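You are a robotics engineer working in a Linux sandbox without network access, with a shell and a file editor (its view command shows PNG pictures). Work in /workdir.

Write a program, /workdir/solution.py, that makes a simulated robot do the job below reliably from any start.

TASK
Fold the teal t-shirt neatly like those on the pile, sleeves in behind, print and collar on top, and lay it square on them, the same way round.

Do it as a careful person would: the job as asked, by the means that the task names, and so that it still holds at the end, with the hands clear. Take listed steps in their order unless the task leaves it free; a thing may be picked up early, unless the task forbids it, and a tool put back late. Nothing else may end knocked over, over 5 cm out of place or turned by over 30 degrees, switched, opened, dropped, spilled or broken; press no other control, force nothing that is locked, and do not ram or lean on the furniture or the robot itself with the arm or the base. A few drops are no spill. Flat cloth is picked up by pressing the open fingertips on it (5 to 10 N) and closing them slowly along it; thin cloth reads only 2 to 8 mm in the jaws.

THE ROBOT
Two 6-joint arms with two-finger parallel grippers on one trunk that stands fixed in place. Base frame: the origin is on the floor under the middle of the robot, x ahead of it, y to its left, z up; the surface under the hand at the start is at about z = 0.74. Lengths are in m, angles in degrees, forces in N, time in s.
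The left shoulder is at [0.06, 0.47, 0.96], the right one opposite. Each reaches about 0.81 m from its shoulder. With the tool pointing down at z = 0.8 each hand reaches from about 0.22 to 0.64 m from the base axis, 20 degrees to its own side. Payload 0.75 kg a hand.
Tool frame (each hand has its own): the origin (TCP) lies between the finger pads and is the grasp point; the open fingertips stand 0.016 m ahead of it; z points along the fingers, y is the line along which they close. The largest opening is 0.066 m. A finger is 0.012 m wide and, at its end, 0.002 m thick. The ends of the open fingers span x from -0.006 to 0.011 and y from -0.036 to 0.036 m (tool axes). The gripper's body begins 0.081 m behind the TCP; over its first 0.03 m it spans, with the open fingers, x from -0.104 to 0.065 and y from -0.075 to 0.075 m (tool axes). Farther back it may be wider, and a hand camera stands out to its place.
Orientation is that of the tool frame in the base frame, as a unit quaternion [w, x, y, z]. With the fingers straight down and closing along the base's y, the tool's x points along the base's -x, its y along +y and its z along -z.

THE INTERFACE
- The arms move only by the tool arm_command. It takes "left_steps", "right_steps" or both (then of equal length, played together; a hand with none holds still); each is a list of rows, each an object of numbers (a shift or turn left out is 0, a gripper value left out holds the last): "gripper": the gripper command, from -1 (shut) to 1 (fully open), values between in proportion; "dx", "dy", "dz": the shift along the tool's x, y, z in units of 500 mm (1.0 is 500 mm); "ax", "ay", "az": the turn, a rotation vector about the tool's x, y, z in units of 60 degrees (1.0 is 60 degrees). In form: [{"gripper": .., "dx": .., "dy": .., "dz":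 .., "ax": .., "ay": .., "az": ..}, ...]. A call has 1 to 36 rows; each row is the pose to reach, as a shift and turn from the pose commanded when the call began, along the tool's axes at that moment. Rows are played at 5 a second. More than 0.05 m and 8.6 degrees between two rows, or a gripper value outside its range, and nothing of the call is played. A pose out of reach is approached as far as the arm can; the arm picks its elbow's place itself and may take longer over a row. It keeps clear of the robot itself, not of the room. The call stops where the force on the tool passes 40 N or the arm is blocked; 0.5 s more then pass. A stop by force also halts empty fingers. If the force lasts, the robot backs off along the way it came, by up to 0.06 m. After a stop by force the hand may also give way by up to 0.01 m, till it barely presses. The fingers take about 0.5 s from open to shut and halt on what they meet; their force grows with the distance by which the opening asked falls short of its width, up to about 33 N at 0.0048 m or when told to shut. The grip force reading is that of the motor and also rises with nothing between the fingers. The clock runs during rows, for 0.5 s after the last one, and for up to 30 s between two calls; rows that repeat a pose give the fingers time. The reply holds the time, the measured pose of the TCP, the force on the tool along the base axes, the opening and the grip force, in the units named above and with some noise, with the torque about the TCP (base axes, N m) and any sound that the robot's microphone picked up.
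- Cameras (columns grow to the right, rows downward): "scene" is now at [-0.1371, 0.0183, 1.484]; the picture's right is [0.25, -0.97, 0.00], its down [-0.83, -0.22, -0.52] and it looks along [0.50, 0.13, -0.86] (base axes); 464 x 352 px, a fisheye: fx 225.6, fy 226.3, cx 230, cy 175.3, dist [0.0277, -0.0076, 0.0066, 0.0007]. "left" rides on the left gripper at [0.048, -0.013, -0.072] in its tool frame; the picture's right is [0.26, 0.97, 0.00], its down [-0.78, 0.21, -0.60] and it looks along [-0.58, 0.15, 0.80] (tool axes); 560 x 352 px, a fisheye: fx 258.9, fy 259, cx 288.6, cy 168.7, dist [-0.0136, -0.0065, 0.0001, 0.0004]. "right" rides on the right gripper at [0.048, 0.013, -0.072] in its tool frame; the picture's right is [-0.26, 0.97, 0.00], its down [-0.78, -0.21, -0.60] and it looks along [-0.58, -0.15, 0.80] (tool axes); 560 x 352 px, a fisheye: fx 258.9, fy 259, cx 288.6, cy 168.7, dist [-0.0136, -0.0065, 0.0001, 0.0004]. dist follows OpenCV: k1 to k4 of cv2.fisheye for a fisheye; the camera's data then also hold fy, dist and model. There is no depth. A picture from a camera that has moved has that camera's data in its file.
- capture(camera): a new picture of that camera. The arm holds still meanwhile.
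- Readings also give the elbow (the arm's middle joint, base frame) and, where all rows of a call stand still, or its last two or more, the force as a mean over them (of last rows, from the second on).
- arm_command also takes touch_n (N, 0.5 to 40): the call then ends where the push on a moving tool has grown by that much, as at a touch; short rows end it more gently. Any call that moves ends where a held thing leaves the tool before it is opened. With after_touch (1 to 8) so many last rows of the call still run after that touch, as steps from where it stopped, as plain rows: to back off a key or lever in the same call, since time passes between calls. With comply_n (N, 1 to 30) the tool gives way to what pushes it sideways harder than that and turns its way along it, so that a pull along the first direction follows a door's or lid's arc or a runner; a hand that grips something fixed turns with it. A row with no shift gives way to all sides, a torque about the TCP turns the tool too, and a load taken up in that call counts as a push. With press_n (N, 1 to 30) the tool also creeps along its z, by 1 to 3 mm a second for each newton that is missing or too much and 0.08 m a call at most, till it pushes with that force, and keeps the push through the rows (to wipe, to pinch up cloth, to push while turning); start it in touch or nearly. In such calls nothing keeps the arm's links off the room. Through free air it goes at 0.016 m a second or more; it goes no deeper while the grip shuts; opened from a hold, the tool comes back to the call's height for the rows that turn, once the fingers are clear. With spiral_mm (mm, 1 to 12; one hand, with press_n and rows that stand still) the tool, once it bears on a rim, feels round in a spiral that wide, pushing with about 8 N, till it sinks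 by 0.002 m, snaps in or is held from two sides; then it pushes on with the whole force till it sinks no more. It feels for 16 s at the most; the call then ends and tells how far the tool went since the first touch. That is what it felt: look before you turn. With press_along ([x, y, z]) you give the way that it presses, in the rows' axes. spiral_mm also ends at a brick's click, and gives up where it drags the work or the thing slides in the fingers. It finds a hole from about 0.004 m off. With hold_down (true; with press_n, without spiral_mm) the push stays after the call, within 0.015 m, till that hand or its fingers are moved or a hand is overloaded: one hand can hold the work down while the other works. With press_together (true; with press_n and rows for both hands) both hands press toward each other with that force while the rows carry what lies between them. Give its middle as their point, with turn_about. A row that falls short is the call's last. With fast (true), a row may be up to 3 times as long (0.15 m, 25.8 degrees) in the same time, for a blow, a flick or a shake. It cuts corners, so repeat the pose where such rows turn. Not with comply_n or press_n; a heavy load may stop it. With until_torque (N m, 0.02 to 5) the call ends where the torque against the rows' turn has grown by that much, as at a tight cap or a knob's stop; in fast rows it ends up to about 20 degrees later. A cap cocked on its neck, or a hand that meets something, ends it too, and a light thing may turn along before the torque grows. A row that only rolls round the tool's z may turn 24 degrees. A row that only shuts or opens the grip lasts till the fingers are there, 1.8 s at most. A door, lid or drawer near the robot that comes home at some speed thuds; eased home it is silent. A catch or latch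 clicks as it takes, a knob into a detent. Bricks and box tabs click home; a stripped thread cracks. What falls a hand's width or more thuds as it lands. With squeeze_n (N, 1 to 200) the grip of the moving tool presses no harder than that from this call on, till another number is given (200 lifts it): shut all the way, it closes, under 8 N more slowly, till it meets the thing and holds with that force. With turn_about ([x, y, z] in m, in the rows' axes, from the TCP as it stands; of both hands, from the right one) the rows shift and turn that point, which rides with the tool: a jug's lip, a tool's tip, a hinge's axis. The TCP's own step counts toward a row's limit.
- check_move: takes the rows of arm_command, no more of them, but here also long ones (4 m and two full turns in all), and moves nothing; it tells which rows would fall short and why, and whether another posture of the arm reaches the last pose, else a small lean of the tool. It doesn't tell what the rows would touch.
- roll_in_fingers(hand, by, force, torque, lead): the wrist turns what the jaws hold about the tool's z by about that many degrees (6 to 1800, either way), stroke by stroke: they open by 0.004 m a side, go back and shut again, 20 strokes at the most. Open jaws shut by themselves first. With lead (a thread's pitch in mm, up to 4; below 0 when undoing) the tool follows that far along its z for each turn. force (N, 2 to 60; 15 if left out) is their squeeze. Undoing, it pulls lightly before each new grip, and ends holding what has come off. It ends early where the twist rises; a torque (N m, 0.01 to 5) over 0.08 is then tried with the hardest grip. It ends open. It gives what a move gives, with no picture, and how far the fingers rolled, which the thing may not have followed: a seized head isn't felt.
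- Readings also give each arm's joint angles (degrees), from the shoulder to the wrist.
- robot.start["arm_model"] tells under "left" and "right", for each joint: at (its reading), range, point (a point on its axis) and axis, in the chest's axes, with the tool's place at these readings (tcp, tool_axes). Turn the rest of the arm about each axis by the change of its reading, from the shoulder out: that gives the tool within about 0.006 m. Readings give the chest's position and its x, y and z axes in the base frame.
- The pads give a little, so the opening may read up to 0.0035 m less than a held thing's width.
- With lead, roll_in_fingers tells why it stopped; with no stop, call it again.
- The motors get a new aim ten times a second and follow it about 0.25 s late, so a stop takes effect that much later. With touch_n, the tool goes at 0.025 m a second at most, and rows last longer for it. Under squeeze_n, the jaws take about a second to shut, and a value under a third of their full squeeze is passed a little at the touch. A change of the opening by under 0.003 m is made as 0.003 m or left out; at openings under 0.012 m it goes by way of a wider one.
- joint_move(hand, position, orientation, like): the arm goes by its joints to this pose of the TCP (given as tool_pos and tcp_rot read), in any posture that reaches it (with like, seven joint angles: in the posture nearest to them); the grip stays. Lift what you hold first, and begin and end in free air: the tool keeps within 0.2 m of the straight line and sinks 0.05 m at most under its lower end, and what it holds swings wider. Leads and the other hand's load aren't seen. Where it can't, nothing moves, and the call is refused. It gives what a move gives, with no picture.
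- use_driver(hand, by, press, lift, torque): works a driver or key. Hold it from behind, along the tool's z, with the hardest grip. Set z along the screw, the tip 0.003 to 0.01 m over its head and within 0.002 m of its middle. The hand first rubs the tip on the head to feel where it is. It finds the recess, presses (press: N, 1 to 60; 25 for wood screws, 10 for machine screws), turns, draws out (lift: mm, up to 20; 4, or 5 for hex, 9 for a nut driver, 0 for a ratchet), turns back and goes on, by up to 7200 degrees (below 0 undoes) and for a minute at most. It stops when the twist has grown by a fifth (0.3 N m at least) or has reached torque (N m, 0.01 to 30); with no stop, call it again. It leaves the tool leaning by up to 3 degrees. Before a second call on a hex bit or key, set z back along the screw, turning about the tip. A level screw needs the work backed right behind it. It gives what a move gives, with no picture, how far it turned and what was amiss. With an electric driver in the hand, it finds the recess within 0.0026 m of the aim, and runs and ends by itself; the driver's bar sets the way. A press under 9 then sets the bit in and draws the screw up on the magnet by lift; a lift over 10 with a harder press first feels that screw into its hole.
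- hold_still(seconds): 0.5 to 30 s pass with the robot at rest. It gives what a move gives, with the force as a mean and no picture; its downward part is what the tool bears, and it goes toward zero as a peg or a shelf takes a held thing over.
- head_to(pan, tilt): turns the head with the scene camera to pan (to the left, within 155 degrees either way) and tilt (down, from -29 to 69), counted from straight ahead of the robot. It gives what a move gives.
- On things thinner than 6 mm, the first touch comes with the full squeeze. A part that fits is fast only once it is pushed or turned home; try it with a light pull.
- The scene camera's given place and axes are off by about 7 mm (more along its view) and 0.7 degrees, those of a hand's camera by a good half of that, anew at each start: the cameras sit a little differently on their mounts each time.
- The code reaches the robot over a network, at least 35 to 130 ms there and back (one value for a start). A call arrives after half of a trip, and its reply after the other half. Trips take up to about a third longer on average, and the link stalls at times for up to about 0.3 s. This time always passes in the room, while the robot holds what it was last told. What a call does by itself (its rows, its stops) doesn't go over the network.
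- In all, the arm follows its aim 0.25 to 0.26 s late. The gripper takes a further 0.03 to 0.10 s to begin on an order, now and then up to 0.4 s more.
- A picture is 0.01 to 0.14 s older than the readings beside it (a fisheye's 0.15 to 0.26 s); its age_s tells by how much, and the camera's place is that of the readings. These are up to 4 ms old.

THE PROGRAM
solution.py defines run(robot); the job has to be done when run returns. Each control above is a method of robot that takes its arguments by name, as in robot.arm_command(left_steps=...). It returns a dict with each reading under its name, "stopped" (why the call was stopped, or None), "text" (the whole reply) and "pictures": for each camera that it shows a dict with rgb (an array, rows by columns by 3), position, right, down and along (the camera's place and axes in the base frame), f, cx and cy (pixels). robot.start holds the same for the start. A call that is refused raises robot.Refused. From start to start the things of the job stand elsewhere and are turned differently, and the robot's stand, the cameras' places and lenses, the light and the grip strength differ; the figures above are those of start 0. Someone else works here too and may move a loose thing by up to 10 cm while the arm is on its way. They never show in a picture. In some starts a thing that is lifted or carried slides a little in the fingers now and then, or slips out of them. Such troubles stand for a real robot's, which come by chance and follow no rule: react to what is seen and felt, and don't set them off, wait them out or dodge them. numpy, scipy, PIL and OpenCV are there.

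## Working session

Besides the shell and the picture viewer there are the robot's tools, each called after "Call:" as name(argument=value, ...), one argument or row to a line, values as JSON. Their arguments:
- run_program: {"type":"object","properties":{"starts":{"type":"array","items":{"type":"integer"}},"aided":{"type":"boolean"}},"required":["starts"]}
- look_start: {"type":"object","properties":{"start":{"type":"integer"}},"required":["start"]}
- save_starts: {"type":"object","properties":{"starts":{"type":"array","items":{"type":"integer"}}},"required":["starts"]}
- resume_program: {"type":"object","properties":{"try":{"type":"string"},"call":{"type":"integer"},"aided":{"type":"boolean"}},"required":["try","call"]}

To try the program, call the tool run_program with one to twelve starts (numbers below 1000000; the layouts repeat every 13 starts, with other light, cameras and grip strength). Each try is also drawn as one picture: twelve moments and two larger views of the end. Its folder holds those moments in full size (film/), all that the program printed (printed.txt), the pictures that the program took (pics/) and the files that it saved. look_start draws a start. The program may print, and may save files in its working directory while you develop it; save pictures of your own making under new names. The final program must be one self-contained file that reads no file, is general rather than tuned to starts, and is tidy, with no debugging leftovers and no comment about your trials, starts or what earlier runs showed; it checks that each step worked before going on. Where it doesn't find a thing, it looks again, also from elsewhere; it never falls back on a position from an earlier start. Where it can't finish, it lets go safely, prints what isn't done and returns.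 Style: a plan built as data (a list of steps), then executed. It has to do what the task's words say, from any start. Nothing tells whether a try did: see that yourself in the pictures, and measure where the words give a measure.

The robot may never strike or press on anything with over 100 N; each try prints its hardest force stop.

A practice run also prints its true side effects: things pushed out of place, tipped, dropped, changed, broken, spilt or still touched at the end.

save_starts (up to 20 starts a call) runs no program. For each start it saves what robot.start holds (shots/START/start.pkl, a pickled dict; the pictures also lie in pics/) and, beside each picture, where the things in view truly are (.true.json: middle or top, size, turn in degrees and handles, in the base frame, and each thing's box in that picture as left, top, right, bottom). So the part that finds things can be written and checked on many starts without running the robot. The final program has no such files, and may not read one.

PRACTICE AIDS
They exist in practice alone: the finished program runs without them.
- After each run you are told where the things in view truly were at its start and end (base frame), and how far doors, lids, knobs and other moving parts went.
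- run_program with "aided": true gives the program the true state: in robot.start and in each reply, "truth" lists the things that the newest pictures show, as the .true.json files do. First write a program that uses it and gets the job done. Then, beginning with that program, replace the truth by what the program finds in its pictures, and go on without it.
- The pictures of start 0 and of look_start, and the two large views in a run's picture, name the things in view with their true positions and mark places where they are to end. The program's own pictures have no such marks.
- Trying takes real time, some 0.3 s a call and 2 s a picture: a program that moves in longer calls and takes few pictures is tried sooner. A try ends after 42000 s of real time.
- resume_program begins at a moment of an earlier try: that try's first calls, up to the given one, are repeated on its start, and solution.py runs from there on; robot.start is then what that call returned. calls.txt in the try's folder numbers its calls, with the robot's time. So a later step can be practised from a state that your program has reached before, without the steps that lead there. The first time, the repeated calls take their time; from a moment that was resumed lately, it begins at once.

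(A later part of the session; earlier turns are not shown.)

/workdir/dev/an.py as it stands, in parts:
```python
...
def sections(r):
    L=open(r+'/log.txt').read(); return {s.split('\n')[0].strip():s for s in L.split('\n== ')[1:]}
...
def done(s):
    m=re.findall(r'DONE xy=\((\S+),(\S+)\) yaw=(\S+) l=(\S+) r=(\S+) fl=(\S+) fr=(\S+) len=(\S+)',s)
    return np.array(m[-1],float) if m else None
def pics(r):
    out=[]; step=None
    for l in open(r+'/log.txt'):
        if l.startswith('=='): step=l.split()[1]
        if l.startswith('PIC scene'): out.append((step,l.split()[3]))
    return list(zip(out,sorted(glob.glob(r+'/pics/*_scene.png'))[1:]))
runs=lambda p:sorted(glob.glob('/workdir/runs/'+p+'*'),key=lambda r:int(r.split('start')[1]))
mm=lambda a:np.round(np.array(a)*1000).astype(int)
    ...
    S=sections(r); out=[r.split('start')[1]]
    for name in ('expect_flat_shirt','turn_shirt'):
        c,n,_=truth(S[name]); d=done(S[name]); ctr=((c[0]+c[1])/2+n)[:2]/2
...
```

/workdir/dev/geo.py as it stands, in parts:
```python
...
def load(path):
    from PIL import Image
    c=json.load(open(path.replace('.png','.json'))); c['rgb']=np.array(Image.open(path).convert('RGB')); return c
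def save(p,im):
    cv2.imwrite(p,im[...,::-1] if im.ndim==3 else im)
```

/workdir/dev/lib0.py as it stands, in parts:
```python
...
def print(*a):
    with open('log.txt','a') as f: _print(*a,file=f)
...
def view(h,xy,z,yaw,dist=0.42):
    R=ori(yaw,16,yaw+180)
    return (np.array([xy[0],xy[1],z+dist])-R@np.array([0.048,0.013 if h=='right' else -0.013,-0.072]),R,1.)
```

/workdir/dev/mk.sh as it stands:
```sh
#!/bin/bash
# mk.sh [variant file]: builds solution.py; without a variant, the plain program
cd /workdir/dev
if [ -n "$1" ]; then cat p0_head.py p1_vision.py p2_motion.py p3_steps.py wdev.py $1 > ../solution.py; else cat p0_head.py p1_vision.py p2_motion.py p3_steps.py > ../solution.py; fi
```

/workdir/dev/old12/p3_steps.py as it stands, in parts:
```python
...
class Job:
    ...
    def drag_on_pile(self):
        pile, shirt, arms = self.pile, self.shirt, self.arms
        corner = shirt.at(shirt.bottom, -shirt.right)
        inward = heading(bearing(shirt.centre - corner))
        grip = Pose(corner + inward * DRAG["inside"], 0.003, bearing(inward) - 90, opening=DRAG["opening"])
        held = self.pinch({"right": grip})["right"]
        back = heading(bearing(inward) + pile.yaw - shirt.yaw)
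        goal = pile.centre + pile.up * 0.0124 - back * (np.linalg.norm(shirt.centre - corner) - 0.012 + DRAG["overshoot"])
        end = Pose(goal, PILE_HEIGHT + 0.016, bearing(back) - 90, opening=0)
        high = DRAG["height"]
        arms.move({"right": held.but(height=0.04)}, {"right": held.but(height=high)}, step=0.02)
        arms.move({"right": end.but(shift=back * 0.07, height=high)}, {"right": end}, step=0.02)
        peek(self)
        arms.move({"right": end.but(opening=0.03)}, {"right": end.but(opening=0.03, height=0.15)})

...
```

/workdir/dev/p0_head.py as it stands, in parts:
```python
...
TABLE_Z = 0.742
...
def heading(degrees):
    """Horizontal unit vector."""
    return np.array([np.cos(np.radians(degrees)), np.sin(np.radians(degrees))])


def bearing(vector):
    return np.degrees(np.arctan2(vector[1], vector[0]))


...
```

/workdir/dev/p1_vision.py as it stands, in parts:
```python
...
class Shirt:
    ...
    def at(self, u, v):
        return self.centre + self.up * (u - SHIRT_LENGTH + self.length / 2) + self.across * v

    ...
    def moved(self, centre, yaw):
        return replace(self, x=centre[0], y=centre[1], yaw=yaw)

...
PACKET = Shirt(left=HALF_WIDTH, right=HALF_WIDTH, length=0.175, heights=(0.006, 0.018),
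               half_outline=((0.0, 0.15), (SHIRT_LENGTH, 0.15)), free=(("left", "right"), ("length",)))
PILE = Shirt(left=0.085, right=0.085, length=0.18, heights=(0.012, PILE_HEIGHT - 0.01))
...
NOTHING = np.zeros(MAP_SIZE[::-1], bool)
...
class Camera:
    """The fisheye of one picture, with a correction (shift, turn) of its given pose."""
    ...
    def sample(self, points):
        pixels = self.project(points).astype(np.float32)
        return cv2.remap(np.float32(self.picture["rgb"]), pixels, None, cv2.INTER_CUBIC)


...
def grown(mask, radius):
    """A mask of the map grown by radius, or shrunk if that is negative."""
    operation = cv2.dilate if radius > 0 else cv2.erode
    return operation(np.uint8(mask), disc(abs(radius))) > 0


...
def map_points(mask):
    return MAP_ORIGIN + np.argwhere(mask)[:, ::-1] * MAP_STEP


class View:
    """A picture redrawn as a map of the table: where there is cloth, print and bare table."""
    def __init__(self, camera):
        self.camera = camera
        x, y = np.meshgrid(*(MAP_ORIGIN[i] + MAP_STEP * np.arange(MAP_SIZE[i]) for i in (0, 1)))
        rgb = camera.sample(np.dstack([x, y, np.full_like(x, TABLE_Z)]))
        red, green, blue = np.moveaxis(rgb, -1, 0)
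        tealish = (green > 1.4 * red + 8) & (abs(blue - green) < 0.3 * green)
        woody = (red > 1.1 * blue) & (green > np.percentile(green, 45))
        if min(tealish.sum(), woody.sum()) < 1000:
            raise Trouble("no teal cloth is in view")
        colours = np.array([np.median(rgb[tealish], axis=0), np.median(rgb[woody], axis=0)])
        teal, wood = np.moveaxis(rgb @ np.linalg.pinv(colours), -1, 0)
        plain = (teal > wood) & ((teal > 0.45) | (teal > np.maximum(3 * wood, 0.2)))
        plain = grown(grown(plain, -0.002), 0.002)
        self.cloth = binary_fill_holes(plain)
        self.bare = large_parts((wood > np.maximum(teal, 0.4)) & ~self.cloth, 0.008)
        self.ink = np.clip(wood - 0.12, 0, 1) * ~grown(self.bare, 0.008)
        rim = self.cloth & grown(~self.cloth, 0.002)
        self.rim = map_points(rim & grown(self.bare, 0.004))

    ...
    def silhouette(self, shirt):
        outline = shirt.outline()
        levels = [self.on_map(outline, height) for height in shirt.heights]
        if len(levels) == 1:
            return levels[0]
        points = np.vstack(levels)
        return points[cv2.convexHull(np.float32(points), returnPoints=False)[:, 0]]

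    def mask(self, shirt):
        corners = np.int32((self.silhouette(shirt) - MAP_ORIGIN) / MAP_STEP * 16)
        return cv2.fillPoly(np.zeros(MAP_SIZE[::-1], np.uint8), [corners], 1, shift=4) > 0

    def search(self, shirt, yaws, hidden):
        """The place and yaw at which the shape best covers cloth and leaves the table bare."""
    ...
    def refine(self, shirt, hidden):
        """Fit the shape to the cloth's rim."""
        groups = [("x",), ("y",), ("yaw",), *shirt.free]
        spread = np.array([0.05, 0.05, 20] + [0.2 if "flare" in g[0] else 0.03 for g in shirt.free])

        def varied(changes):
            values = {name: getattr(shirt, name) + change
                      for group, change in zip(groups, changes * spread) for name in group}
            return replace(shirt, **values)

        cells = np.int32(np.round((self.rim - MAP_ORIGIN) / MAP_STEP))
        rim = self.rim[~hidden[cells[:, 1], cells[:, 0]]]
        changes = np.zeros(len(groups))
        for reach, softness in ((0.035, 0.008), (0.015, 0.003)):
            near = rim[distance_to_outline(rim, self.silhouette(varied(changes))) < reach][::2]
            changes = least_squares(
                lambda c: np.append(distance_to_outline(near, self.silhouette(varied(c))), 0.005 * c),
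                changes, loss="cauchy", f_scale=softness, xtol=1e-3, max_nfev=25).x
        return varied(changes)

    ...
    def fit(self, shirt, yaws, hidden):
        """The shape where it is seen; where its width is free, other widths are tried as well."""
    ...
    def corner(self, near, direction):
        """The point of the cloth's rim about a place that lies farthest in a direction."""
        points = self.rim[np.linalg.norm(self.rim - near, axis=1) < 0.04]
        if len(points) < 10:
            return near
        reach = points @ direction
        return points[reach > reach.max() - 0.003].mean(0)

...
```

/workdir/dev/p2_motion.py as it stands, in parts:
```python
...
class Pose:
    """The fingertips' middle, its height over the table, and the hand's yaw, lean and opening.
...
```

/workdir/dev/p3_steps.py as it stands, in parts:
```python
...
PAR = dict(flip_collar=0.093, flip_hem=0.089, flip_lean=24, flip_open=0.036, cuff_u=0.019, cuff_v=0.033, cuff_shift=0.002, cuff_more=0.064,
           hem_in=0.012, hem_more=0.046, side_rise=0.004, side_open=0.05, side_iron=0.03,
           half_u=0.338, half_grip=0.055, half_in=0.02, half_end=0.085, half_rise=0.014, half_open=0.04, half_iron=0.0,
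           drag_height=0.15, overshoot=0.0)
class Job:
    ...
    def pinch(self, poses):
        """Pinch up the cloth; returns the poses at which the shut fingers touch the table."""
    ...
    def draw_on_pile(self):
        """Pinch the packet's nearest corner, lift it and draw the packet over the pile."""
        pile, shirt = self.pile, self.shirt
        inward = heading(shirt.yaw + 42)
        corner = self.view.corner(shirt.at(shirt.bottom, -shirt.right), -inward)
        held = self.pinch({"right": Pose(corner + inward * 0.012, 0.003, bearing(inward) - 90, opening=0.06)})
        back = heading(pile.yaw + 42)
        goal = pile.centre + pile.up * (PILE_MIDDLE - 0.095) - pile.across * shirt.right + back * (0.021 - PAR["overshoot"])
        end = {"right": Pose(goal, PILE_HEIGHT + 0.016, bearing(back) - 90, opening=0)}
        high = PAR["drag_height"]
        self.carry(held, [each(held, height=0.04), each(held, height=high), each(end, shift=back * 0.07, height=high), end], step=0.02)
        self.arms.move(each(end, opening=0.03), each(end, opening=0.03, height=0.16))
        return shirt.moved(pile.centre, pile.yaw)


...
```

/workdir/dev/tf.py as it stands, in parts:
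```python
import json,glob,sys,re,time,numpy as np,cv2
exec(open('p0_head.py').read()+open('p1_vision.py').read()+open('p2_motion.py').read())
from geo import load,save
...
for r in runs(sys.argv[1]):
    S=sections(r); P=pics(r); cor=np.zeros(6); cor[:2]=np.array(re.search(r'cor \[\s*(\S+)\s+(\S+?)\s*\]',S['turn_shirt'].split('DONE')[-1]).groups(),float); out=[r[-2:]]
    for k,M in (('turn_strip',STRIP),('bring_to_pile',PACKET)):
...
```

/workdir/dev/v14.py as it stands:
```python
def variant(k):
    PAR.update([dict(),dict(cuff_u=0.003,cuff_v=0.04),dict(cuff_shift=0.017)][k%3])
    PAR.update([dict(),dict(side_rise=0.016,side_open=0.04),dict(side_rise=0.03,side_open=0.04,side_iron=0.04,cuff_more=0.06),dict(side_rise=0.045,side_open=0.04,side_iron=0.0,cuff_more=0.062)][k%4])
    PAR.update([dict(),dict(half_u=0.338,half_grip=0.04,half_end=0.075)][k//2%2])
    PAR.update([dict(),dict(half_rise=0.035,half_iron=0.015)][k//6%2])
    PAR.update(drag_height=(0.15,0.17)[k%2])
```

View /workdir/dev/t.png

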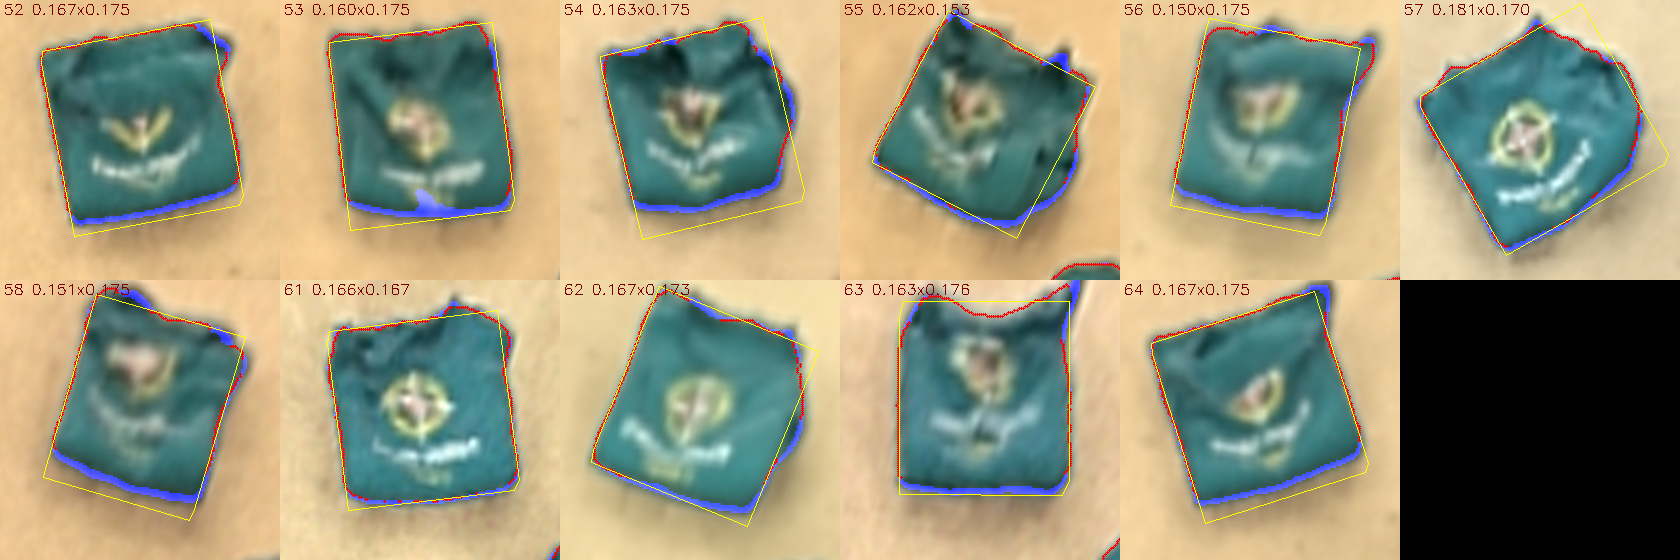

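```bash
cd /workdir/dev; python3 - <<'E'
s=open('p1_vision.py').read()
s=s.replace("""        plain = grown(grown(plain, -0.002), 0.002)
""","""        plain = grown(grown(plain, -0.002), 0.008) & (teal > np.maximum(wood, 0.2))
""").replace("self.rim = map_points(rim & grown(self.bare, 0.004))","self.rim = map_points(rim & grown(self.bare, 0.006))")
open('p1_vision.py','w').write(s)
E
python3 tm.py 013 bring_to_pile; cat tp.py; python3 tf.py 013
```

```text
import json,glob,sys,re,time,numpy as np,cv2
exec(open('p0_head.py').read()+open('p1_vision.py').read()+open('p2_motion.py').read())
from geo import load,save
NOTHING=np.zeros(MAP_SIZE[::-1],bool)
ims=[]
for run in sorted(glob.glob('/workdir/runs/012*')):
    fs=sorted(glob.glob(run+'/pics/*_scene.png')); L=open(run+'/log.txt').read()
    e=np.array(re.search(r'offset \[\s*(\S+)\s+(\S+?)\s*\]',L).groups(),float); cor=np.zeros(6); cor[:2]=-e
    V=lambda i: View(Camera(load(fs[i]),cor))
    v=V(3); s=v.fit(FLAT,range(70,110,8),NOTHING); pat=v.ink_patch(s.at(PRINT_U,0),s.yaw,0.002,PRINT_SIZE)
    v=V(1); s=v.fit(FLAT,range(-40,40,8),NOTHING); p=v.fit(PILE,range(-45,45,9),grown(v.mask(s),0.01))
    t=time.time(); c,yaw=v.find_print(pat,p.centre,PILE_HEIGHT); t=time.time()-t
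    T=np.array(re.search(r'PILE (\S+) (\S+) (\S+)',L).groups(),float); R=np.array([heading(T[2]),heading(T[2]+90)])
    sc=lambda v,c,yaw,h: round(float(cv2.matchTemplate(v.ink_patch(c,yaw,h,PRINT_SIZE),pat,cv2.TM_CCOEFF_NORMED)[0,0]),2)
    out=[run[-2:],'sil',np.round(R@(p.centre-T[:2]),3),round(p.yaw-T[2],1),'print',np.round(R@(c-T[:2]),3),yaw-T[2],sc(v,c,yaw,PILE_HEIGHT)]
    row=[pat,v.ink_patch(c,yaw,PILE_HEIGHT,PRINT_SIZE)]
    for i in (13,14):
        if len(fs)>14:
            v=V(i); c2,y2=v.find_print(pat,p.centre,0.08); out+=['|',np.round(R@(c2-c),3),y2-yaw,sc(v,c2,y2,0.08)]; row.append(v.ink_patch(c2,y2,0.08,PRINT_SIZE))
        else: row.append(pat*0)
    print(*out); ims.append(np.vstack([r[::-1,::-1] for r in row]))
save('t.png',cv2.resize(np.uint8(np.clip(np.hstack(ims)*400,0,255)),None,fx=1.5,fy=1.5))
52 [ 81  36 384] neck [-2 -4] hem 23 [3, 3] [ 84   0 165] 0.9 corner [10 25 -9]
53 [ 77   2 372] neck [-7 17] hem -4 [0, 2] [ 80   0 168] -0.8 corner [ 4 19 -3]
54 [ 74   9 385] neck [7 5] hem 23 [7, 2] [ 84   0 154] 1.0 corner [23 39 10]
55 [ 79   5 365] neck [  3 -10] hem -4 [16, 2] [ 84   0 157] 1.0 corner [26 31 -1]
56 [ 77  26 382] neck [-3  5] hem 13 [4, 1] [ 75   0 163] 0.9 corner [10 25 -9]
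57 [ 75  40 373] neck [ -3 -10] hem 6 [4, 2] [ 91   0 167] 0.6 corner [30 35 -5]
58 [ 79  34 375] neck [ 5 -8] hem 12 [6, 1] [ 77   0 155] -0.8 corner [10 29 -4]
59 [ 75   1 362] neck [9 2] hem 9 [3, 1]
61 [ 81  41 381] neck [-6 -6] hem 9 [5, 3] [ 83   0 165] 0.8 corner [ 6 12 -7]
62 [ 80  50 378] neck [-2  1] hem 14 [3, 0] [ 85   0 174] -0.1 corner [25 27 -6]
63 [ 79  14 386] neck [-4 -1] hem 13 [1, 1] [ 81   0 187] -0.2 corner [ 9 24 -7]
64 [ 85  34 386] neck [-2  0] hem 14 [7, 0] [ 84   0 160] -0.4 corner [ 9 27 -9]
```

View /workdir/dev/t.png

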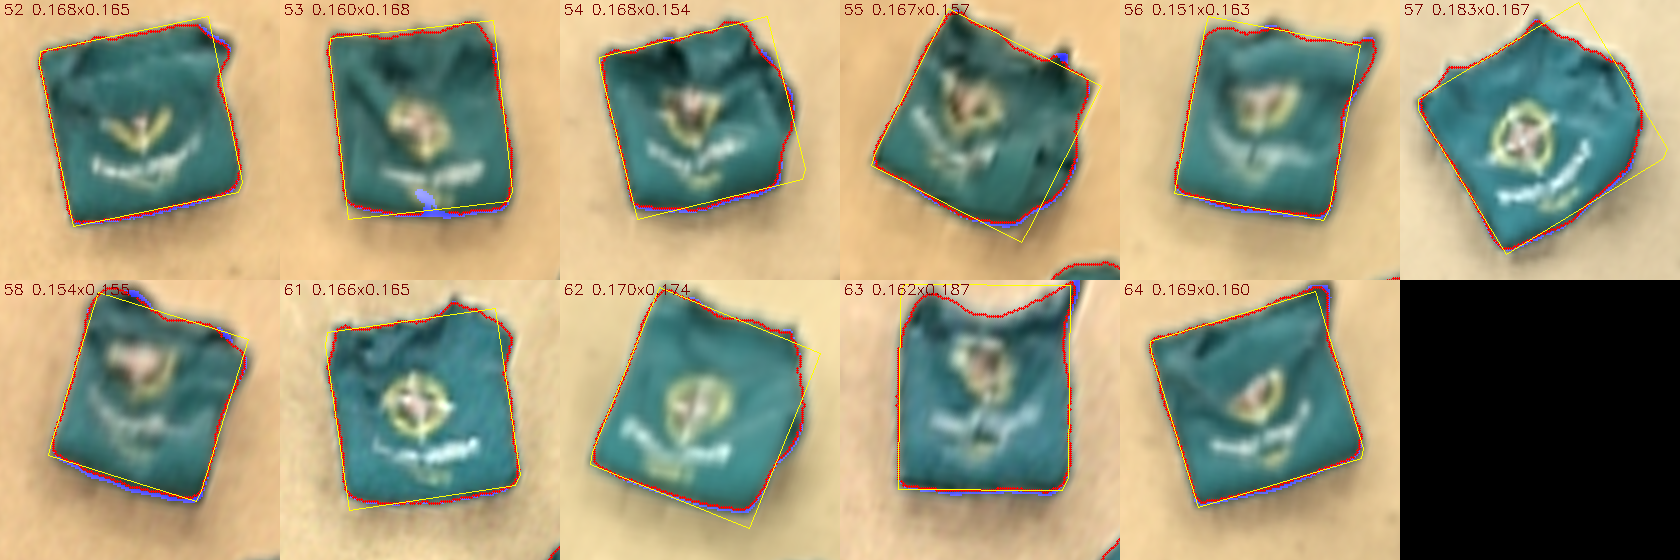

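```bash
cd /workdir/dev; cat > tp2.py <<'E'
import json,glob,sys,re,time,numpy as np,cv2
exec(open('p0_head.py').read()+open('p1_vision.py').read()+open('p2_motion.py').read())
from geo import load,save
from an import *
ims=[];H=0.15;res=H/140; E=[]
for r in runs(sys.argv[1]):
    S=sections(r); P=pics(r); k='bring_to_pile'; d=done(S.get(k,''))
    if d is None: continue
    cor=np.zeros(6); cor[:2]=np.array(re.search(r'cor \[\s*(\S+)\s+(\S+?)\s*\]',S['turn_shirt'].split('DONE')[-1]).groups(),float)
    cam=Camera(load([f for t,f in P if t==(k,'look')][-1]),cor); v=View(cam); s=v.refine(PACKET.moved(d[:2],d[2]),NOTHING)
    T=np.array(re.search(r'PILE (\S+) (\S+) (\S+)',open(r+'/log.txt').read()).groups(),float); R=np.array([heading(T[2]),heading(T[2]+90)])
    hid=grown(v.mask(s),0.01)
    p=v.fit(PILE,[T[2]],hid); q=v.refine(replace(p,free=(('left','right'),('length',))),hid)
    print(r[-2:],T,'fit',mm(R@(p.centre-T[:2])),round(p.yaw-T[2],1),'free',mm(R@(q.centre-T[:2])),round(q.yaw-T[2],1),mm([2*q.left,q.length]),'world',mm(p.centre-T[:2])); E.append(R@(p.centre-T[:2]))
    g=np.arange(H,-H,-res); Q=p.centre+np.dstack(np.meshgrid(g,g,indexing='ij'))
    im=cam.sample(np.dstack([Q,np.full(Q.shape[:2],TABLE_Z)])); im=np.uint8(np.clip(im*240/np.percentile(im,97),0,255))
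    px=lambda a:np.int32((H-(a-p.centre))/res)[...,::-1]
    for a in px(v.rim): cv2.circle(im,tuple(a.tolist()),1,(255,0,0),-1)
    cv2.polylines(im,[np.ascontiguousarray(px(v.silhouette(p)))],True,(255,255,0)); ims.append(im)
print(mm(np.mean(E,0)),mm(np.std(E,0)))
while len(ims)%6: ims.append(ims[0]*0)
save('t.png',np.vstack([np.hstack(ims[i:i+6]) for i in range(0,len(ims),6)]))
E
python3 tp2.py 013
```

```text
52 [ 0.344 -0.401 12.   ] fit [-11  -1] 0.5 free [-5 -1] 1.0 [171 170] world [-10  -4]
53 [ 0.348 -0.386  6.   ] fit [-10  17] -0.0 free [-5 17] 1.4 [166 168] world [-12  16]
54 [ 0.357 -0.362 11.   ] fit [-6  4] 0.6 free [-3  3] 1.1 [165 170] world [-7  3]
55 [  0.453  -0.484 -22.   ] fit [-23   2] -0.5 free [-25   0] 0.7 [165 174] world [-21  10]
56 [  0.367  -0.467 -12.   ] fit [-13 -10] 0.1 free [-11 -10] -1.0 [171 180] world [-15  -7]
57 [ 0.38  -0.409 30.   ] fit [-16  -4] 0.8 free [-13  -3] 0.5 [172 174] world [-12 -11]
58 [  0.365  -0.437 -20.   ] fit [-7 -8] 1.3 free [-7 -8] 0.5 [169 182] world [-9 -6]
61 [ 0.321 -0.411  4.   ] fit [-9 -7] 1.0 free [-6 -7] 1.3 [171 171] world [-9 -8]
62 [  0.351  -0.337 -24.   ] fit [-12  -3] -0.4 free [-14  -3] 1.5 [172 182] world [-13   3]
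63 [ 0.517 -0.494  0.   ] fit [-11  -9] 0.0 free [-12  -9] -0.4 [171 182] world [-11  -9]
64 [ 0.337 -0.327 18.   ] fit [-11   3] 1.7 free [-2  4] 1.4 [168 162] world [-12  -1]
[-12  -1] [4 7]
```

View /workdir/dev/t.png

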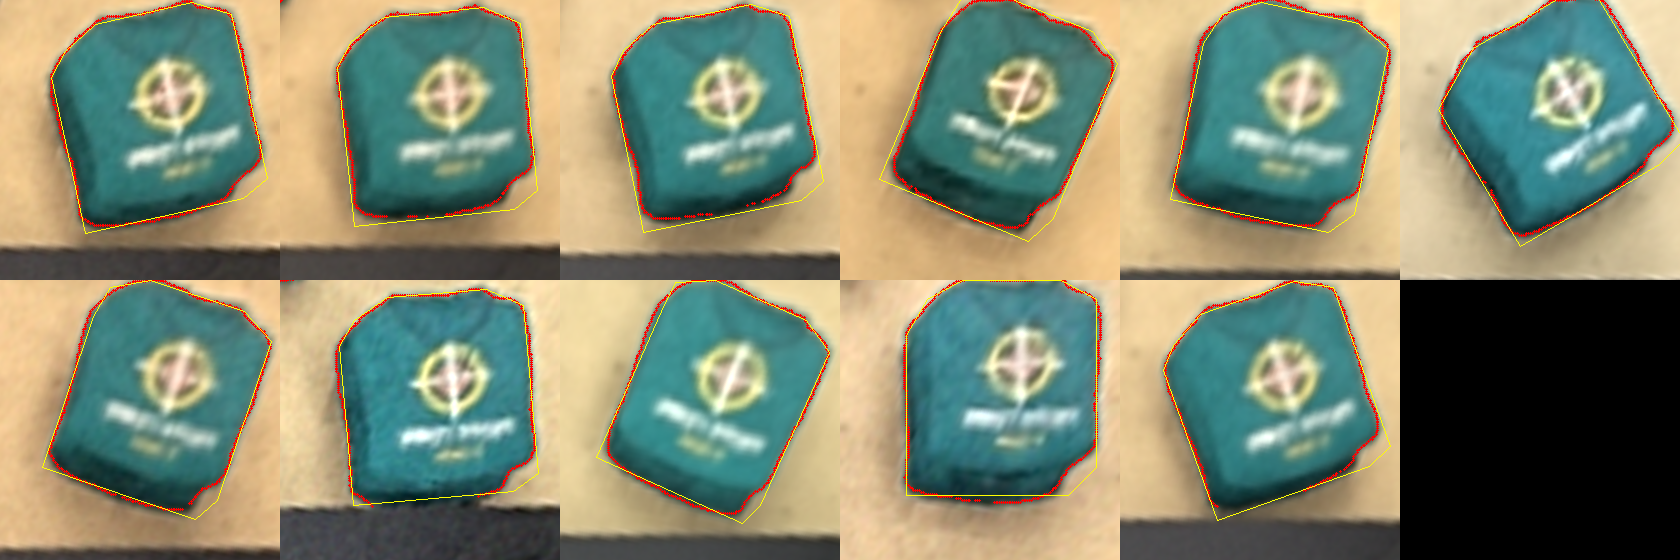

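```bash
cd /workdir/dev; sed -n '/== turn_strip/,$p' ../runs/013_start59/log.txt | grep -v '^TRUTH\|^TOP\|^PIC' | cut -c1-230 | head -40; cat ../runs/013_start59/printed.txt | cut -c1-400; python3 an.py 013
```

```text
== turn_strip
 t=69.7 l aim=[0.572 0.154] h=0.020 err=[ 2 -1  4] Fz=3.2 w=0.041 r aim=[ 0.498 -0.074] h=0.020 err=[4 3 8] Fz=3.1 w=0.0407
change 0.0
 t=71.8 l aim=[0.57  0.156] h=-0.002 err=[ 2 -2  5] Fz=5.4 w=0.0407 r aim=[ 0.493 -0.077] h=-0.002 err=[5 2 7] Fz=5.6 w=0.0374
 t=73.2 l aim=[0.57  0.156] h=-0.004 err=[ 2 -3  6] Fz=6.4 w=0.0378 r aim=[ 0.493 -0.077] h=-0.004 err=[4 2 8] Fz=8.3 w=0.0378
 t=77.7 l aim=[0.313 0.048] h=-0.002 err=[0 1 4] Fz=3.3 w=0.0407 r aim=[ 0.55  -0.044] h=-0.002 err=[ 7  2 10] Fz=6.1 w=0.0382
 t=79.5 l aim=[0.313 0.048] h=0.060 err=[ -3   5 -11] Fz=-6.0 w=0.0407 r aim=[ 0.55  -0.044] h=0.060 err=[ -3  -4 -20] Fz=-5.3 w=0.041
 t=81.4 l aim=[0.42 0.2 ] h=0.120 err=[ 1 -1 -4] Fz=-4.1 w=0.0407 r aim=[ 0.42 -0.2 ] h=0.120 err=[ 1  4 -4] Fz=-2.4 w=0.041
fit xy=(0.474,-0.004) yaw=176.2 l=0.075 r=0.075 fl=0.002 fr=0.002 len=0.385 [9.387e-01 6.000e-04]
DONE xy=(0.474,-0.004) yaw=176.2 l=0.075 r=0.075 fl=0.002 fr=0.002 len=0.385 | pile xy=(0.330,-0.450) yaw=17.6 l=0.085 r=0.085 fl=0.000 fr=0.000 len=0.180 cor [0.0084 0.0049]
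== fold_half
 t=83.7 l aim=[0.313 0.06 ] h=0.021 err=[ 1 -3  7] Fz=3.8 w=0.0407 r aim=[ 0.306 -0.046] h=0.021 err=[4 2 7] Fz=3.8 w=0.041
change 0.0
 t=85.5 l aim=[0.311 0.063] h=-0.001 err=[ 2 -4  6] Fz=2.8 w=0.0396 r aim=[ 0.302 -0.048] h=-0.001 err=[7 3 8] Fz=6.3 w=0.0403
 t=86.4 l aim=[0.311 0.063] h=-0.005 err=[ 2 -4  6] Fz=5.2 w=0.0396 r aim=[ 0.302 -0.048] h=-0.004 err=[ 7  3 11] Fz=9.8 w=0.0403
 t=87.3 l aim=[0.311 0.063] h=-0.009 err=[ 2 -4  9] Fz=11.1 w=0.0396 r aim=[ 0.302 -0.048] h=-0.005 err=[ 7  4 12] Fz=11.8 w=0.0403
 t=89.3 l aim=[0.311 0.063] h=-0.009 err=[ 2 -6  9] Fz=6.0 w=0.004 r aim=[ 0.302 -0.048] h=-0.005 err=[ 9  4 12] Fz=8.0 w=0.0043
 t=94.0 l aim=[0.611 0.043] h=0.004 err=[-4 -8  7] Fz=3.8 w=0.0036 r aim=[ 0.604 -0.069] h=0.011 err=[ 1  8 11] Fz=6.4 w=0.004
 t=96.3 l aim=[0.611 0.043] h=0.150 err=[ -7  -1 -24] Fz=-5.2 w=0.0396
 t=98.6 r aim=[ 0.604 -0.069] h=0.150 err=[ -4  -1 -21] Fz=-5.5 w=0.04
 t=100.7 l aim=[0.42 0.2 ] h=0.120 err=[-1 -4 -5] Fz=-3.8 w=0.0396 r aim=[ 0.42 -0.2 ] h=0.120 err=[ 0  3 -4] Fz=-2.9 w=0.04
fit xy=(0.632,-0.025) yaw=172.8 l=0.076 r=0.076 fl=-0.005 fr=-0.005 len=0.385 [0.4117 0.0261]
fit xy=(0.678,0.046) yaw=209.9 l=-0.000 r=-0.000 fl=0.753 fr=0.753 len=0.385 [0.851  0.0015]
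EXC hover a place is out of the right hand's reach
EXC pinch a place is out of the right hand's reach
 t=102.4 l aim=[0.42 0.2 ] h=0.150 err=[ -7   1 -11] Fz=-5.8 w=0.0396
 t=103.7 r aim=[ 0.42 -0.2 ] h=0.150 err=[ -4  -1 -10] Fz=-5.4 w=0.04
 t=104.8 l aim=[0.42 0.2 ] h=0.120 err=[ 1 -2  6] Fz=4.2 w=0.0396 r aim=[ 0.42 -0.2 ] h=0.120 err=[3 3 6] Fz=4.7 w=0.04
fit xy=(0.671,0.055) yaw=214.5 l=-0.008 r=-0.008 fl=0.863 fr=0.863 len=0.385 [0.8437 0.0016]
EXC hover a place is out of the right hand's reach
EXC pinch a place is out of the right hand's reach
 t=106.4 l aim=[0.42 0.2 ] h=0.150 err=[-6  1 -9] Fz=-5.9 w=0.0396
 t=107.6 r aim=[ 0.42 -0.2 ] h=0.150 err=[-5 -1 -9] Fz=-6.0 w=0.04
 t=108.7 l aim=[0.42 0.2 ] h=0.120 err=[ 1 -2  6] Fz=3.8 w=0.0396 r aim=[ 0.42 -0.2 ] h=0.120 err=[2 2 7] Fz=4.8 w=0.04
fit xy=(0.670,0.051) yaw=214.1 l=-0.005 r=-0.005 fl=0.868 fr=0.868 len=0.385 [0.8235 0.0017]
EXC hover a place is out of the right hand's reach
EXC pinch a place is out of the right hand's reach
EXC carry_out a place is out of the right hand's reach
 t=110.3 l aim=[0.42 0.2 ] h=0.150 err=[ -6   1 -10] Fz=-6.5 w=0.0396
 t=111.6 r aim=[ 0.42 -0.2 ] h=0.150 err=[-6 -1 -9] Fz=-5.9 w=0.04
Could not fold it in half: a place is out of the left hand's reach. Trying again.
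Could not fold it in half: a place is out of the right hand's reach. Trying again.
Could not fold it in half: a place is out of the right hand's reach. Trying again.
Stopped: a place is out of the right hand's reach. Not done: fold it in half; slide it up to the pile; lay it on the pile.
52 expe err [20  4] turn err [4 4] true [459   2] 91.3 flip [521   3] 95.7 [81 32] strip [82 35] 44 turn_s [463  -6] 179.9 [81 36] fold_h [518  -8] 4.1 [ 81 188] bring_ [ 529 -152] 10.7 [ 86 187]
53 expe err [-2  3] turn err [-5  8] true [457  15] 88.9 flip [520  38] 92.0 [78 75] strip [74 -2] 35 turn_s [459   6] 178.2 [77  3] fold_h [514   2] -1.9 [ 78 189] bring_ [ 552 -140] 7.1 [ 82 188]
54 expe err [-20   9] turn err [8 3] true [466  44] 94.2 flip [539  31] 98.3 [ 55 -23] strip [73 13] 33 turn_s [455  -2] 181.7 [74  7] fold_h [494  -7] 7.6 [ 83 187] bring_ [ 542 -106] 12.9 [ 82 185]
55 expe err [-4 15] turn err [ 1 -4] true [486  27] 85.8 flip [534  28] 84.6 [ 66 -19] strip [82 38] 45 turn_s [427   3] 178.5 [79  8] fold_h [502   1] -9.8 [ 85 169] bring_ [ 707 -377] -27.9 [ 85 166]
56 expe err [1 0] turn err [5 1] true [457  18] 92.7 flip [527   6] 95.4 [75 21] strip [80 45] 38 turn_s [456  -9] 179.7 [77 28] fold_h [517 -12] 5.2 [ 77 188] bring_ [ 640 -338] -11.5 [ 76 186]
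57 expe err [11 -1] turn err [ 2 -5] true [470  14] 88.9 flip [525   9] 93.0 [72 66] strip [77 64] 46 turn_s [433  -5] 177.2 [75 35] fold_h [501 -23] -1.6 [ 88 174] bring_ [ 484 -125] 30.8 [ 93 177]
58 expe err [ 5 24] turn err [ 2 -1] true [489  22] 91.5 flip [537  19] 91.9 [73 23] strip [80 42] 40 turn_s [447  -2] 181.4 [78 24] fold_h [537  11] -9.3 [ 75 188] bring_ [ 648 -326] -16.5 [ 76 186]
59 expe err [-9 -9] turn err [-2 -5] true [448  28] 91.0 flip [528  24] 89.7 [ 74 -63] strip [76  5] 41 turn_s [474  -4] 176.2 [75  2]
61 expe err [5 6] turn err [ 2 -3] true [468  19] 92.9 flip [516   7] 100.3 [83 93] strip [84 46] 33 turn_s [446  -5] 181.1 [80 42] fold_h [542   1] -4.9 [ 83 167] bring_ [ 535 -205] 7.6 [ 85 177]
62 expe err [15  9] turn err [3 1] true [464   5] 88.5 flip [522   9] 92.3 [68 51] strip [78 78] 37 turn_s [450  -2] 178.3 [80 51] fold_h [542  -4] -6.7 [ 84 187] bring_ [ 636 -244] -22.1 [ 84 185]
63 expe err [23 -9] turn err [ 4 -3] true [453   8] 92.5 flip [520  -7] 95.6 [84 29] strip [81 23] 33 turn_s [455 -10] 181.8 [79 14] fold_h [558  -9] 2.4 [ 79 188] bring_ [ 745 -305] -0.3 [ 84 186]
64 expe err [8 9] turn err [-1  4] true [466  13] 94.3 flip [525   0] 97.0 [ 78 -27] strip [85 31] 27 turn_s [465  -5] 183.6 [84 33] fold_h [518  -6] 2.3 [ 83 188] bring_ [495 -61] 17.3 [ 85 187]
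```

```bash
cd /workdir/dev; cat mock2.py; cat st.py pk.py fin.py
```

```text
import sys,pickle,json,os,numpy as np
from scipy.spatial.transform import Rotation as Rot
L={}; exec(open('/workdir/dev/lib0.py').read(),L)
G={'__name__':'__main__'}; exec(compile(open('/workdir/solution.py').read(),'sol','exec'),G)
if not os.environ.get('V'): G['note']=lambda *a:None
class Mock:
    class Refused(Exception): pass
    def __init__(s,k):
        s.k=k; s.start=pickle.load(open(f'/workdir/shots/{k}/start.pkl','rb')); s.tr=json.load(open(f'/workdir/shots/{k}/pics/000_scene.true.json'))['things']; s.start['truth']=s.tr
        s.st=dict(s.start); s.st['stopped']=None; s.n=0; s.t=0; s.q={}
        s.c={h:(np.array(s.st[h+'_tool_pos']),L['quat_R'](s.st[h+'_tcp_rot'])) for h in ('left','right')}
    def head_to(s,**k): return s.st
    def capture(s,**k): return dict(s.st,truth=s.tr)
    def arm_command(s,**kw):
        s.n+=1; s.t+=0.6+0.2*max(len(v) for k,v in kw.items() if k.endswith('steps'))
        for h in ('left','right'):
            if h+'_steps' not in kw: continue
            p0,R0=s.c[h]; pp,Rp=p0,R0; msg=None
            for i,r in enumerate(kw[h+'_steps']):
                p=p0+R0@np.array([r['dx'],r['dy'],r['dz']])*0.5; R=R0@Rot.from_rotvec(np.array([r['ax'],r['ay'],r['az']])*np.radians(60)).as_matrix()
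                dv=np.degrees(Rot.from_matrix(Rp.T@R).as_rotvec()); dp=np.linalg.norm(p-pp)
                if dp>0.05 or np.linalg.norm(dv)>8.6: msg=('step',dp,dv)
                q=L['ik'](h,p,R)
                if q is None: msg=('far',np.round(p,3))
                elif (q<L['LO']+2).any() or (q>L['HI']-2).any() or (h in s.q and abs(q-s.q[h]).max()>45): msg=('limit',np.round(p,3),np.round(q))
                if q is not None: s.q[h]=q
                pp,Rp=p,R
            if msg:
                f=sys._getframe(); ls=[]
                while f:
                    if f.f_code.co_filename=='sol' and f.f_code.co_name not in('play','move','run'): ls.append(f'{f.f_code.co_name}:{f.f_lineno}')
                    f=f.f_back
                print(s.k,h,msg,ls)
            s.c[h]=(p,R); s.st[h+'_tool_pos']=list(p); s.st[h+'_tcp_rot']=list(np.roll(Rot.from_matrix(R).as_quat(),1)); s.st[h+'_contact_force']=[0,0,max(0,(0.745-(p+R@[0.0025,0,0.016])[2])*1000)]; s.st[h+'_width']=max(0.004,(r['gripper']+1)*0.033)
        return dict(s.st)
J=G['Job']; View=G['View']; Cam=G['Camera']; cache={}
def look(j):
    if j.robot.k not in cache: cache[j.robot.k]=View(Cam(j.robot.start['pictures']['scene'],np.zeros(6)))
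    return cache[j.robot.k]
def see_shirt(j,e): j.shirt=e.moved(e.centre,91 if 80<e.yaw<100 else e.yaw)
sp=J.see_pile
J.look=look; J.see_shirt=see_shirt; J.see_pile=lambda j: j.pile or sp(j); View.corner=View.edge=lambda s,n,d:n
G['PLAN'][:]=[G['replace'](s,check=see_shirt) if s.check.__name__ in ('see_shirt','see_turned','see_on_pile') else s for s in G['PLAN']]
os.chdir('/tmp')
for k in map(int,sys.argv[1:]):
    m=Mock(k); G['run'](m); print(k,'time',round(m.t),end='; ')
import sys,glob,os,re
from geo import *
# st.py RUN cols res step:tag[:n] ... : rectified scene pictures by step and tag (look, hover, held)
runs=sorted(glob.glob(f'/workdir/runs/{sys.argv[1]}*'),key=lambda r:int(r.split('start')[1])); cols=int(sys.argv[2]); res=float(sys.argv[3])
if os.environ.get('S'): runs=[r for r in runs if r.split('start')[1] in os.environ['S'].split(',')]
xr=tuple(map(float,os.environ.get('XR','0.24,0.68').split(','))); yr=tuple(map(float,os.environ.get('YR','-0.22,0.26').split(','))); z=float(os.environ.get('Z',0.748))
ims=[]
def pics(r):
    out=[]; step=None
    for l in open(r+'/log.txt'):
        if l.startswith('=='): step=l.split()[1]
        if l.startswith('PIC scene'): out.append((step,l.split()[3]))
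    return list(zip(out,sorted(glob.glob(r+'/pics/*_scene.png'))[1:]))
if __name__=='__main__':
  for r in runs:
    P=pics(r)
    for spec in sys.argv[4:]:
        s,t,*n=spec.split(':'); fs=[f for k,f in P if k==(s,t)]
        if n and n[0]=='all': pass
        else: fs=fs[int(n[0]):][:1] if n else fs[-1:]
        for f in fs or [None]:
            if f is None: ims.append(None); continue
            im=top(load(f),z,xr,yr,res); im=np.clip(im*(235/np.percentile(im,97)),0,255).astype(np.uint8)
            for x in np.arange(0,1,0.1):
                for y in np.arange(-0.7,0.6,0.1): cv2.circle(im,(int((yr[1]-y)/res),int((xr[1]-x)/res)),1,(255,0,0),-1)
            cv2.putText(im,r.split('start')[1]+' '+os.path.basename(f)[:3],(3,14),0,0.5,(120,0,0)); ims.append(im)
  z0=[i for i in ims if i is not None][0]*0; ims=[z0 if i is None else i for i in ims]
  while len(ims)%cols: ims.append(z0)
  save('/workdir/dev/t.png',np.vstack([np.hstack(ims[i:i+cols]) for i in range(0,len(ims),cols)]))
import sys,glob,os,re
from geo import *
from an import pics,sections,done,runs
# pk.py RUN cols step:tag:refstep ... : pictures about the fitted shirt of refstep, in its axes
res=float(os.environ.get('RES',0.0014)); h=float(os.environ.get('H',0.15)); ims=[]; cols=int(sys.argv[2])
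for r in runs(sys.argv[1]):
    if os.environ.get('S') and r.split('start')[1] not in os.environ['S'].split(','): continue
    P=pics(r); S=sections(r)
    for spec in sys.argv[3:]:
        s,t,ref=spec.split(':'); fs=[f for k,f in P if k==(s,t)]; g=np.arange(h,-h,-res); z=0.76
        if ref=='pile':
            m=re.findall(r'PILE (\S+) (\S+) (\S+)',open(r+'/log.txt').read()); d=np.array(m[-1],float); z=0.82
        else: d=done(S.get(ref,''))
        if d is None or not fs: ims.append(np.zeros((len(g),len(g),3),np.uint8)); continue
        cor=np.array(re.search(r'cor \[\s*(\S+)\s+(\S+?)\s*\]',S['turn_shirt'].split('DONE')[-1]).groups(),float)
        a=np.radians(d[2]); u=np.array([np.cos(a),np.sin(a),0]); v=np.array([-u[1],u[0],0]); c=load(fs[-1])
        uv=project(c,np.array([*(d[:2]-cor),z])+g[:,None,None]*u+g[None,:,None]*v).astype(np.float32); im=cv2.remap(c['rgb'],uv[...,0],uv[...,1],cv2.INTER_CUBIC)
        im=np.clip(im*(250/np.percentile(im,97)),0,255).astype(np.uint8)
        for su in (-1,1):
            for sv in (-1,1): cv2.drawMarker(im,(int((h-sv*0.09)/res),int((h-su*0.1)/res)),(255,0,0),cv2.MARKER_CROSS,6)
        cv2.putText(im,r.split('start')[1],(3,14),0,0.5,(120,0,0)); ims.append(im)
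while len(ims)%cols: ims.append(ims[0]*0)
save('/workdir/dev/t.png',np.vstack([np.hstack(ims[i:i+cols]) for i in range(0,len(ims),cols)]))
import sys,glob,os,re
from geo import *
# fin.py RUNPREFIX cols cam:idx ... : pictures rectified about the pile, in the pile's axes
runs=sorted(glob.glob(f'/workdir/runs/{sys.argv[1]}*'),key=lambda r:int(r.split('start')[1])); cols=int(sys.argv[2]); ims=[]
res=float(os.environ.get('RES',0.0012)); h=float(os.environ.get('H',0.16)); z=float(os.environ.get('Z',0.815))
for r in runs:
    m=re.findall(r'PILE (\S+) (\S+) (\S+)',open(r+'/log.txt').read())
    if not m: continue
    x,y,a=map(float,m[-1]); a=np.radians(a); u=np.array([np.cos(a),np.sin(a),0]); v=np.array([-u[1],u[0],0])
    for spec in sys.argv[3:]:
        cam,i=spec.split(":"); fs=sorted(glob.glob(f"{r}/pics/*_{cam}.png"))
        if int(i)>=len(fs) or -int(i)>len(fs): continue
        c=load(fs[int(i)])
        g=np.arange(h,-h,-res); P=np.array([x,y,z])+g[:,None,None]*u+g[None,:,None]*v
        uv=project(c,P).astype(np.float32); im=cv2.remap(c['rgb'],uv[...,0],uv[...,1],cv2.INTER_CUBIC)
        im=np.clip(im*(200/np.percentile(im,97)),0,255).astype(np.uint8)
        for su in (-1,1):
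            for sv in (-1,1): cv2.drawMarker(im,(int((h-sv*0.09)/res),int((h-su*0.1)/res)),(255,0,0),cv2.MARKER_CROSS,8)
        cv2.putText(im,os.path.basename(r)[9:],(3,14),0,0.5,(255,255,0)); ims.append(im)
while len(ims)%cols: ims.append(ims[0]*0)
save('/workdir/dev/t.png',np.vstack([np.hstack(ims[i:i+cols]) for i in range(0,len(ims),cols)]))
```

```bash
cd /workdir/dev; python3 - <<'E'
s=open('p1_vision.py').read()
s=s.replace("""changes, loss="cauchy", f_scale=softness""","""changes, bounds=(-1, 1), loss="cauchy", f_scale=softness""")
open('p1_vision.py','w').write(s)
s=open('p3_steps.py').read()
s=s.replace("""        corner = self.view.corner(shirt.at(shirt.bottom, -shirt.right), -inward)
        held = self.pinch({"right": Pose(corner + inward * 0.012, 0.003, bearing(inward) - 90, opening=0.06)})
""","""        corner = shirt.at(shirt.bottom, -shirt.right)
        place = self.view.corner(corner, -inward) + inward * 0.012
        held = self.pinch({"right": Pose(place, 0.003, bearing(inward) - 90, opening=0.06)})
""").replace("""back * (0.021 - PAR["overshoot"])""","""back * ((place - corner) @ inward - PAR["overshoot"])""")
open('p3_steps.py','w').write(s)
E
python3 tf.py 013 | head -4; ./mk.sh v14.py; python3 mock2.py 0 1 2 3 4 5 6 7 8 9 10 11 12
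```

```text
52 [ 81  36 384] neck [-2 -4] hem 23 [3, 3] [ 84   0 165] 0.9 corner [10 25 -9]
53 [ 77   2 372] neck [-7 17] hem -4 [0, 2] [ 80   0 168] -0.8 corner [ 4 19 -3]
54 [ 74   9 385] neck [7 5] hem 23 [7, 2] [ 84   0 154] 1.0 corner [23 39 10]
55 [ 79   5 365] neck [  3 -10] hem -4 [16, 2] [ 84   0 157] 1.0 corner [26 31 -1]
The shirt lies folded on the pile.
0 time 96; The shirt lies folded on the pile.
1 time 95; The shirt lies folded on the pile.
2 time 94; The shirt lies folded on the pile.
3 time 96; The shirt lies folded on the pile.
4 time 94; The shirt lies folded on the pile.
5 time 98; The shirt lies folded on the pile.
6 time 94; The shirt lies folded on the pile.
7 time 96; The shirt lies folded on the pile.
8 time 94; The shirt lies folded on the pile.
9 time 94; The shirt lies folded on the pile.
10 time 93; The shirt lies folded on the pile.
11 time 96; The shirt lies folded on the pile.
12 time 94; 
```

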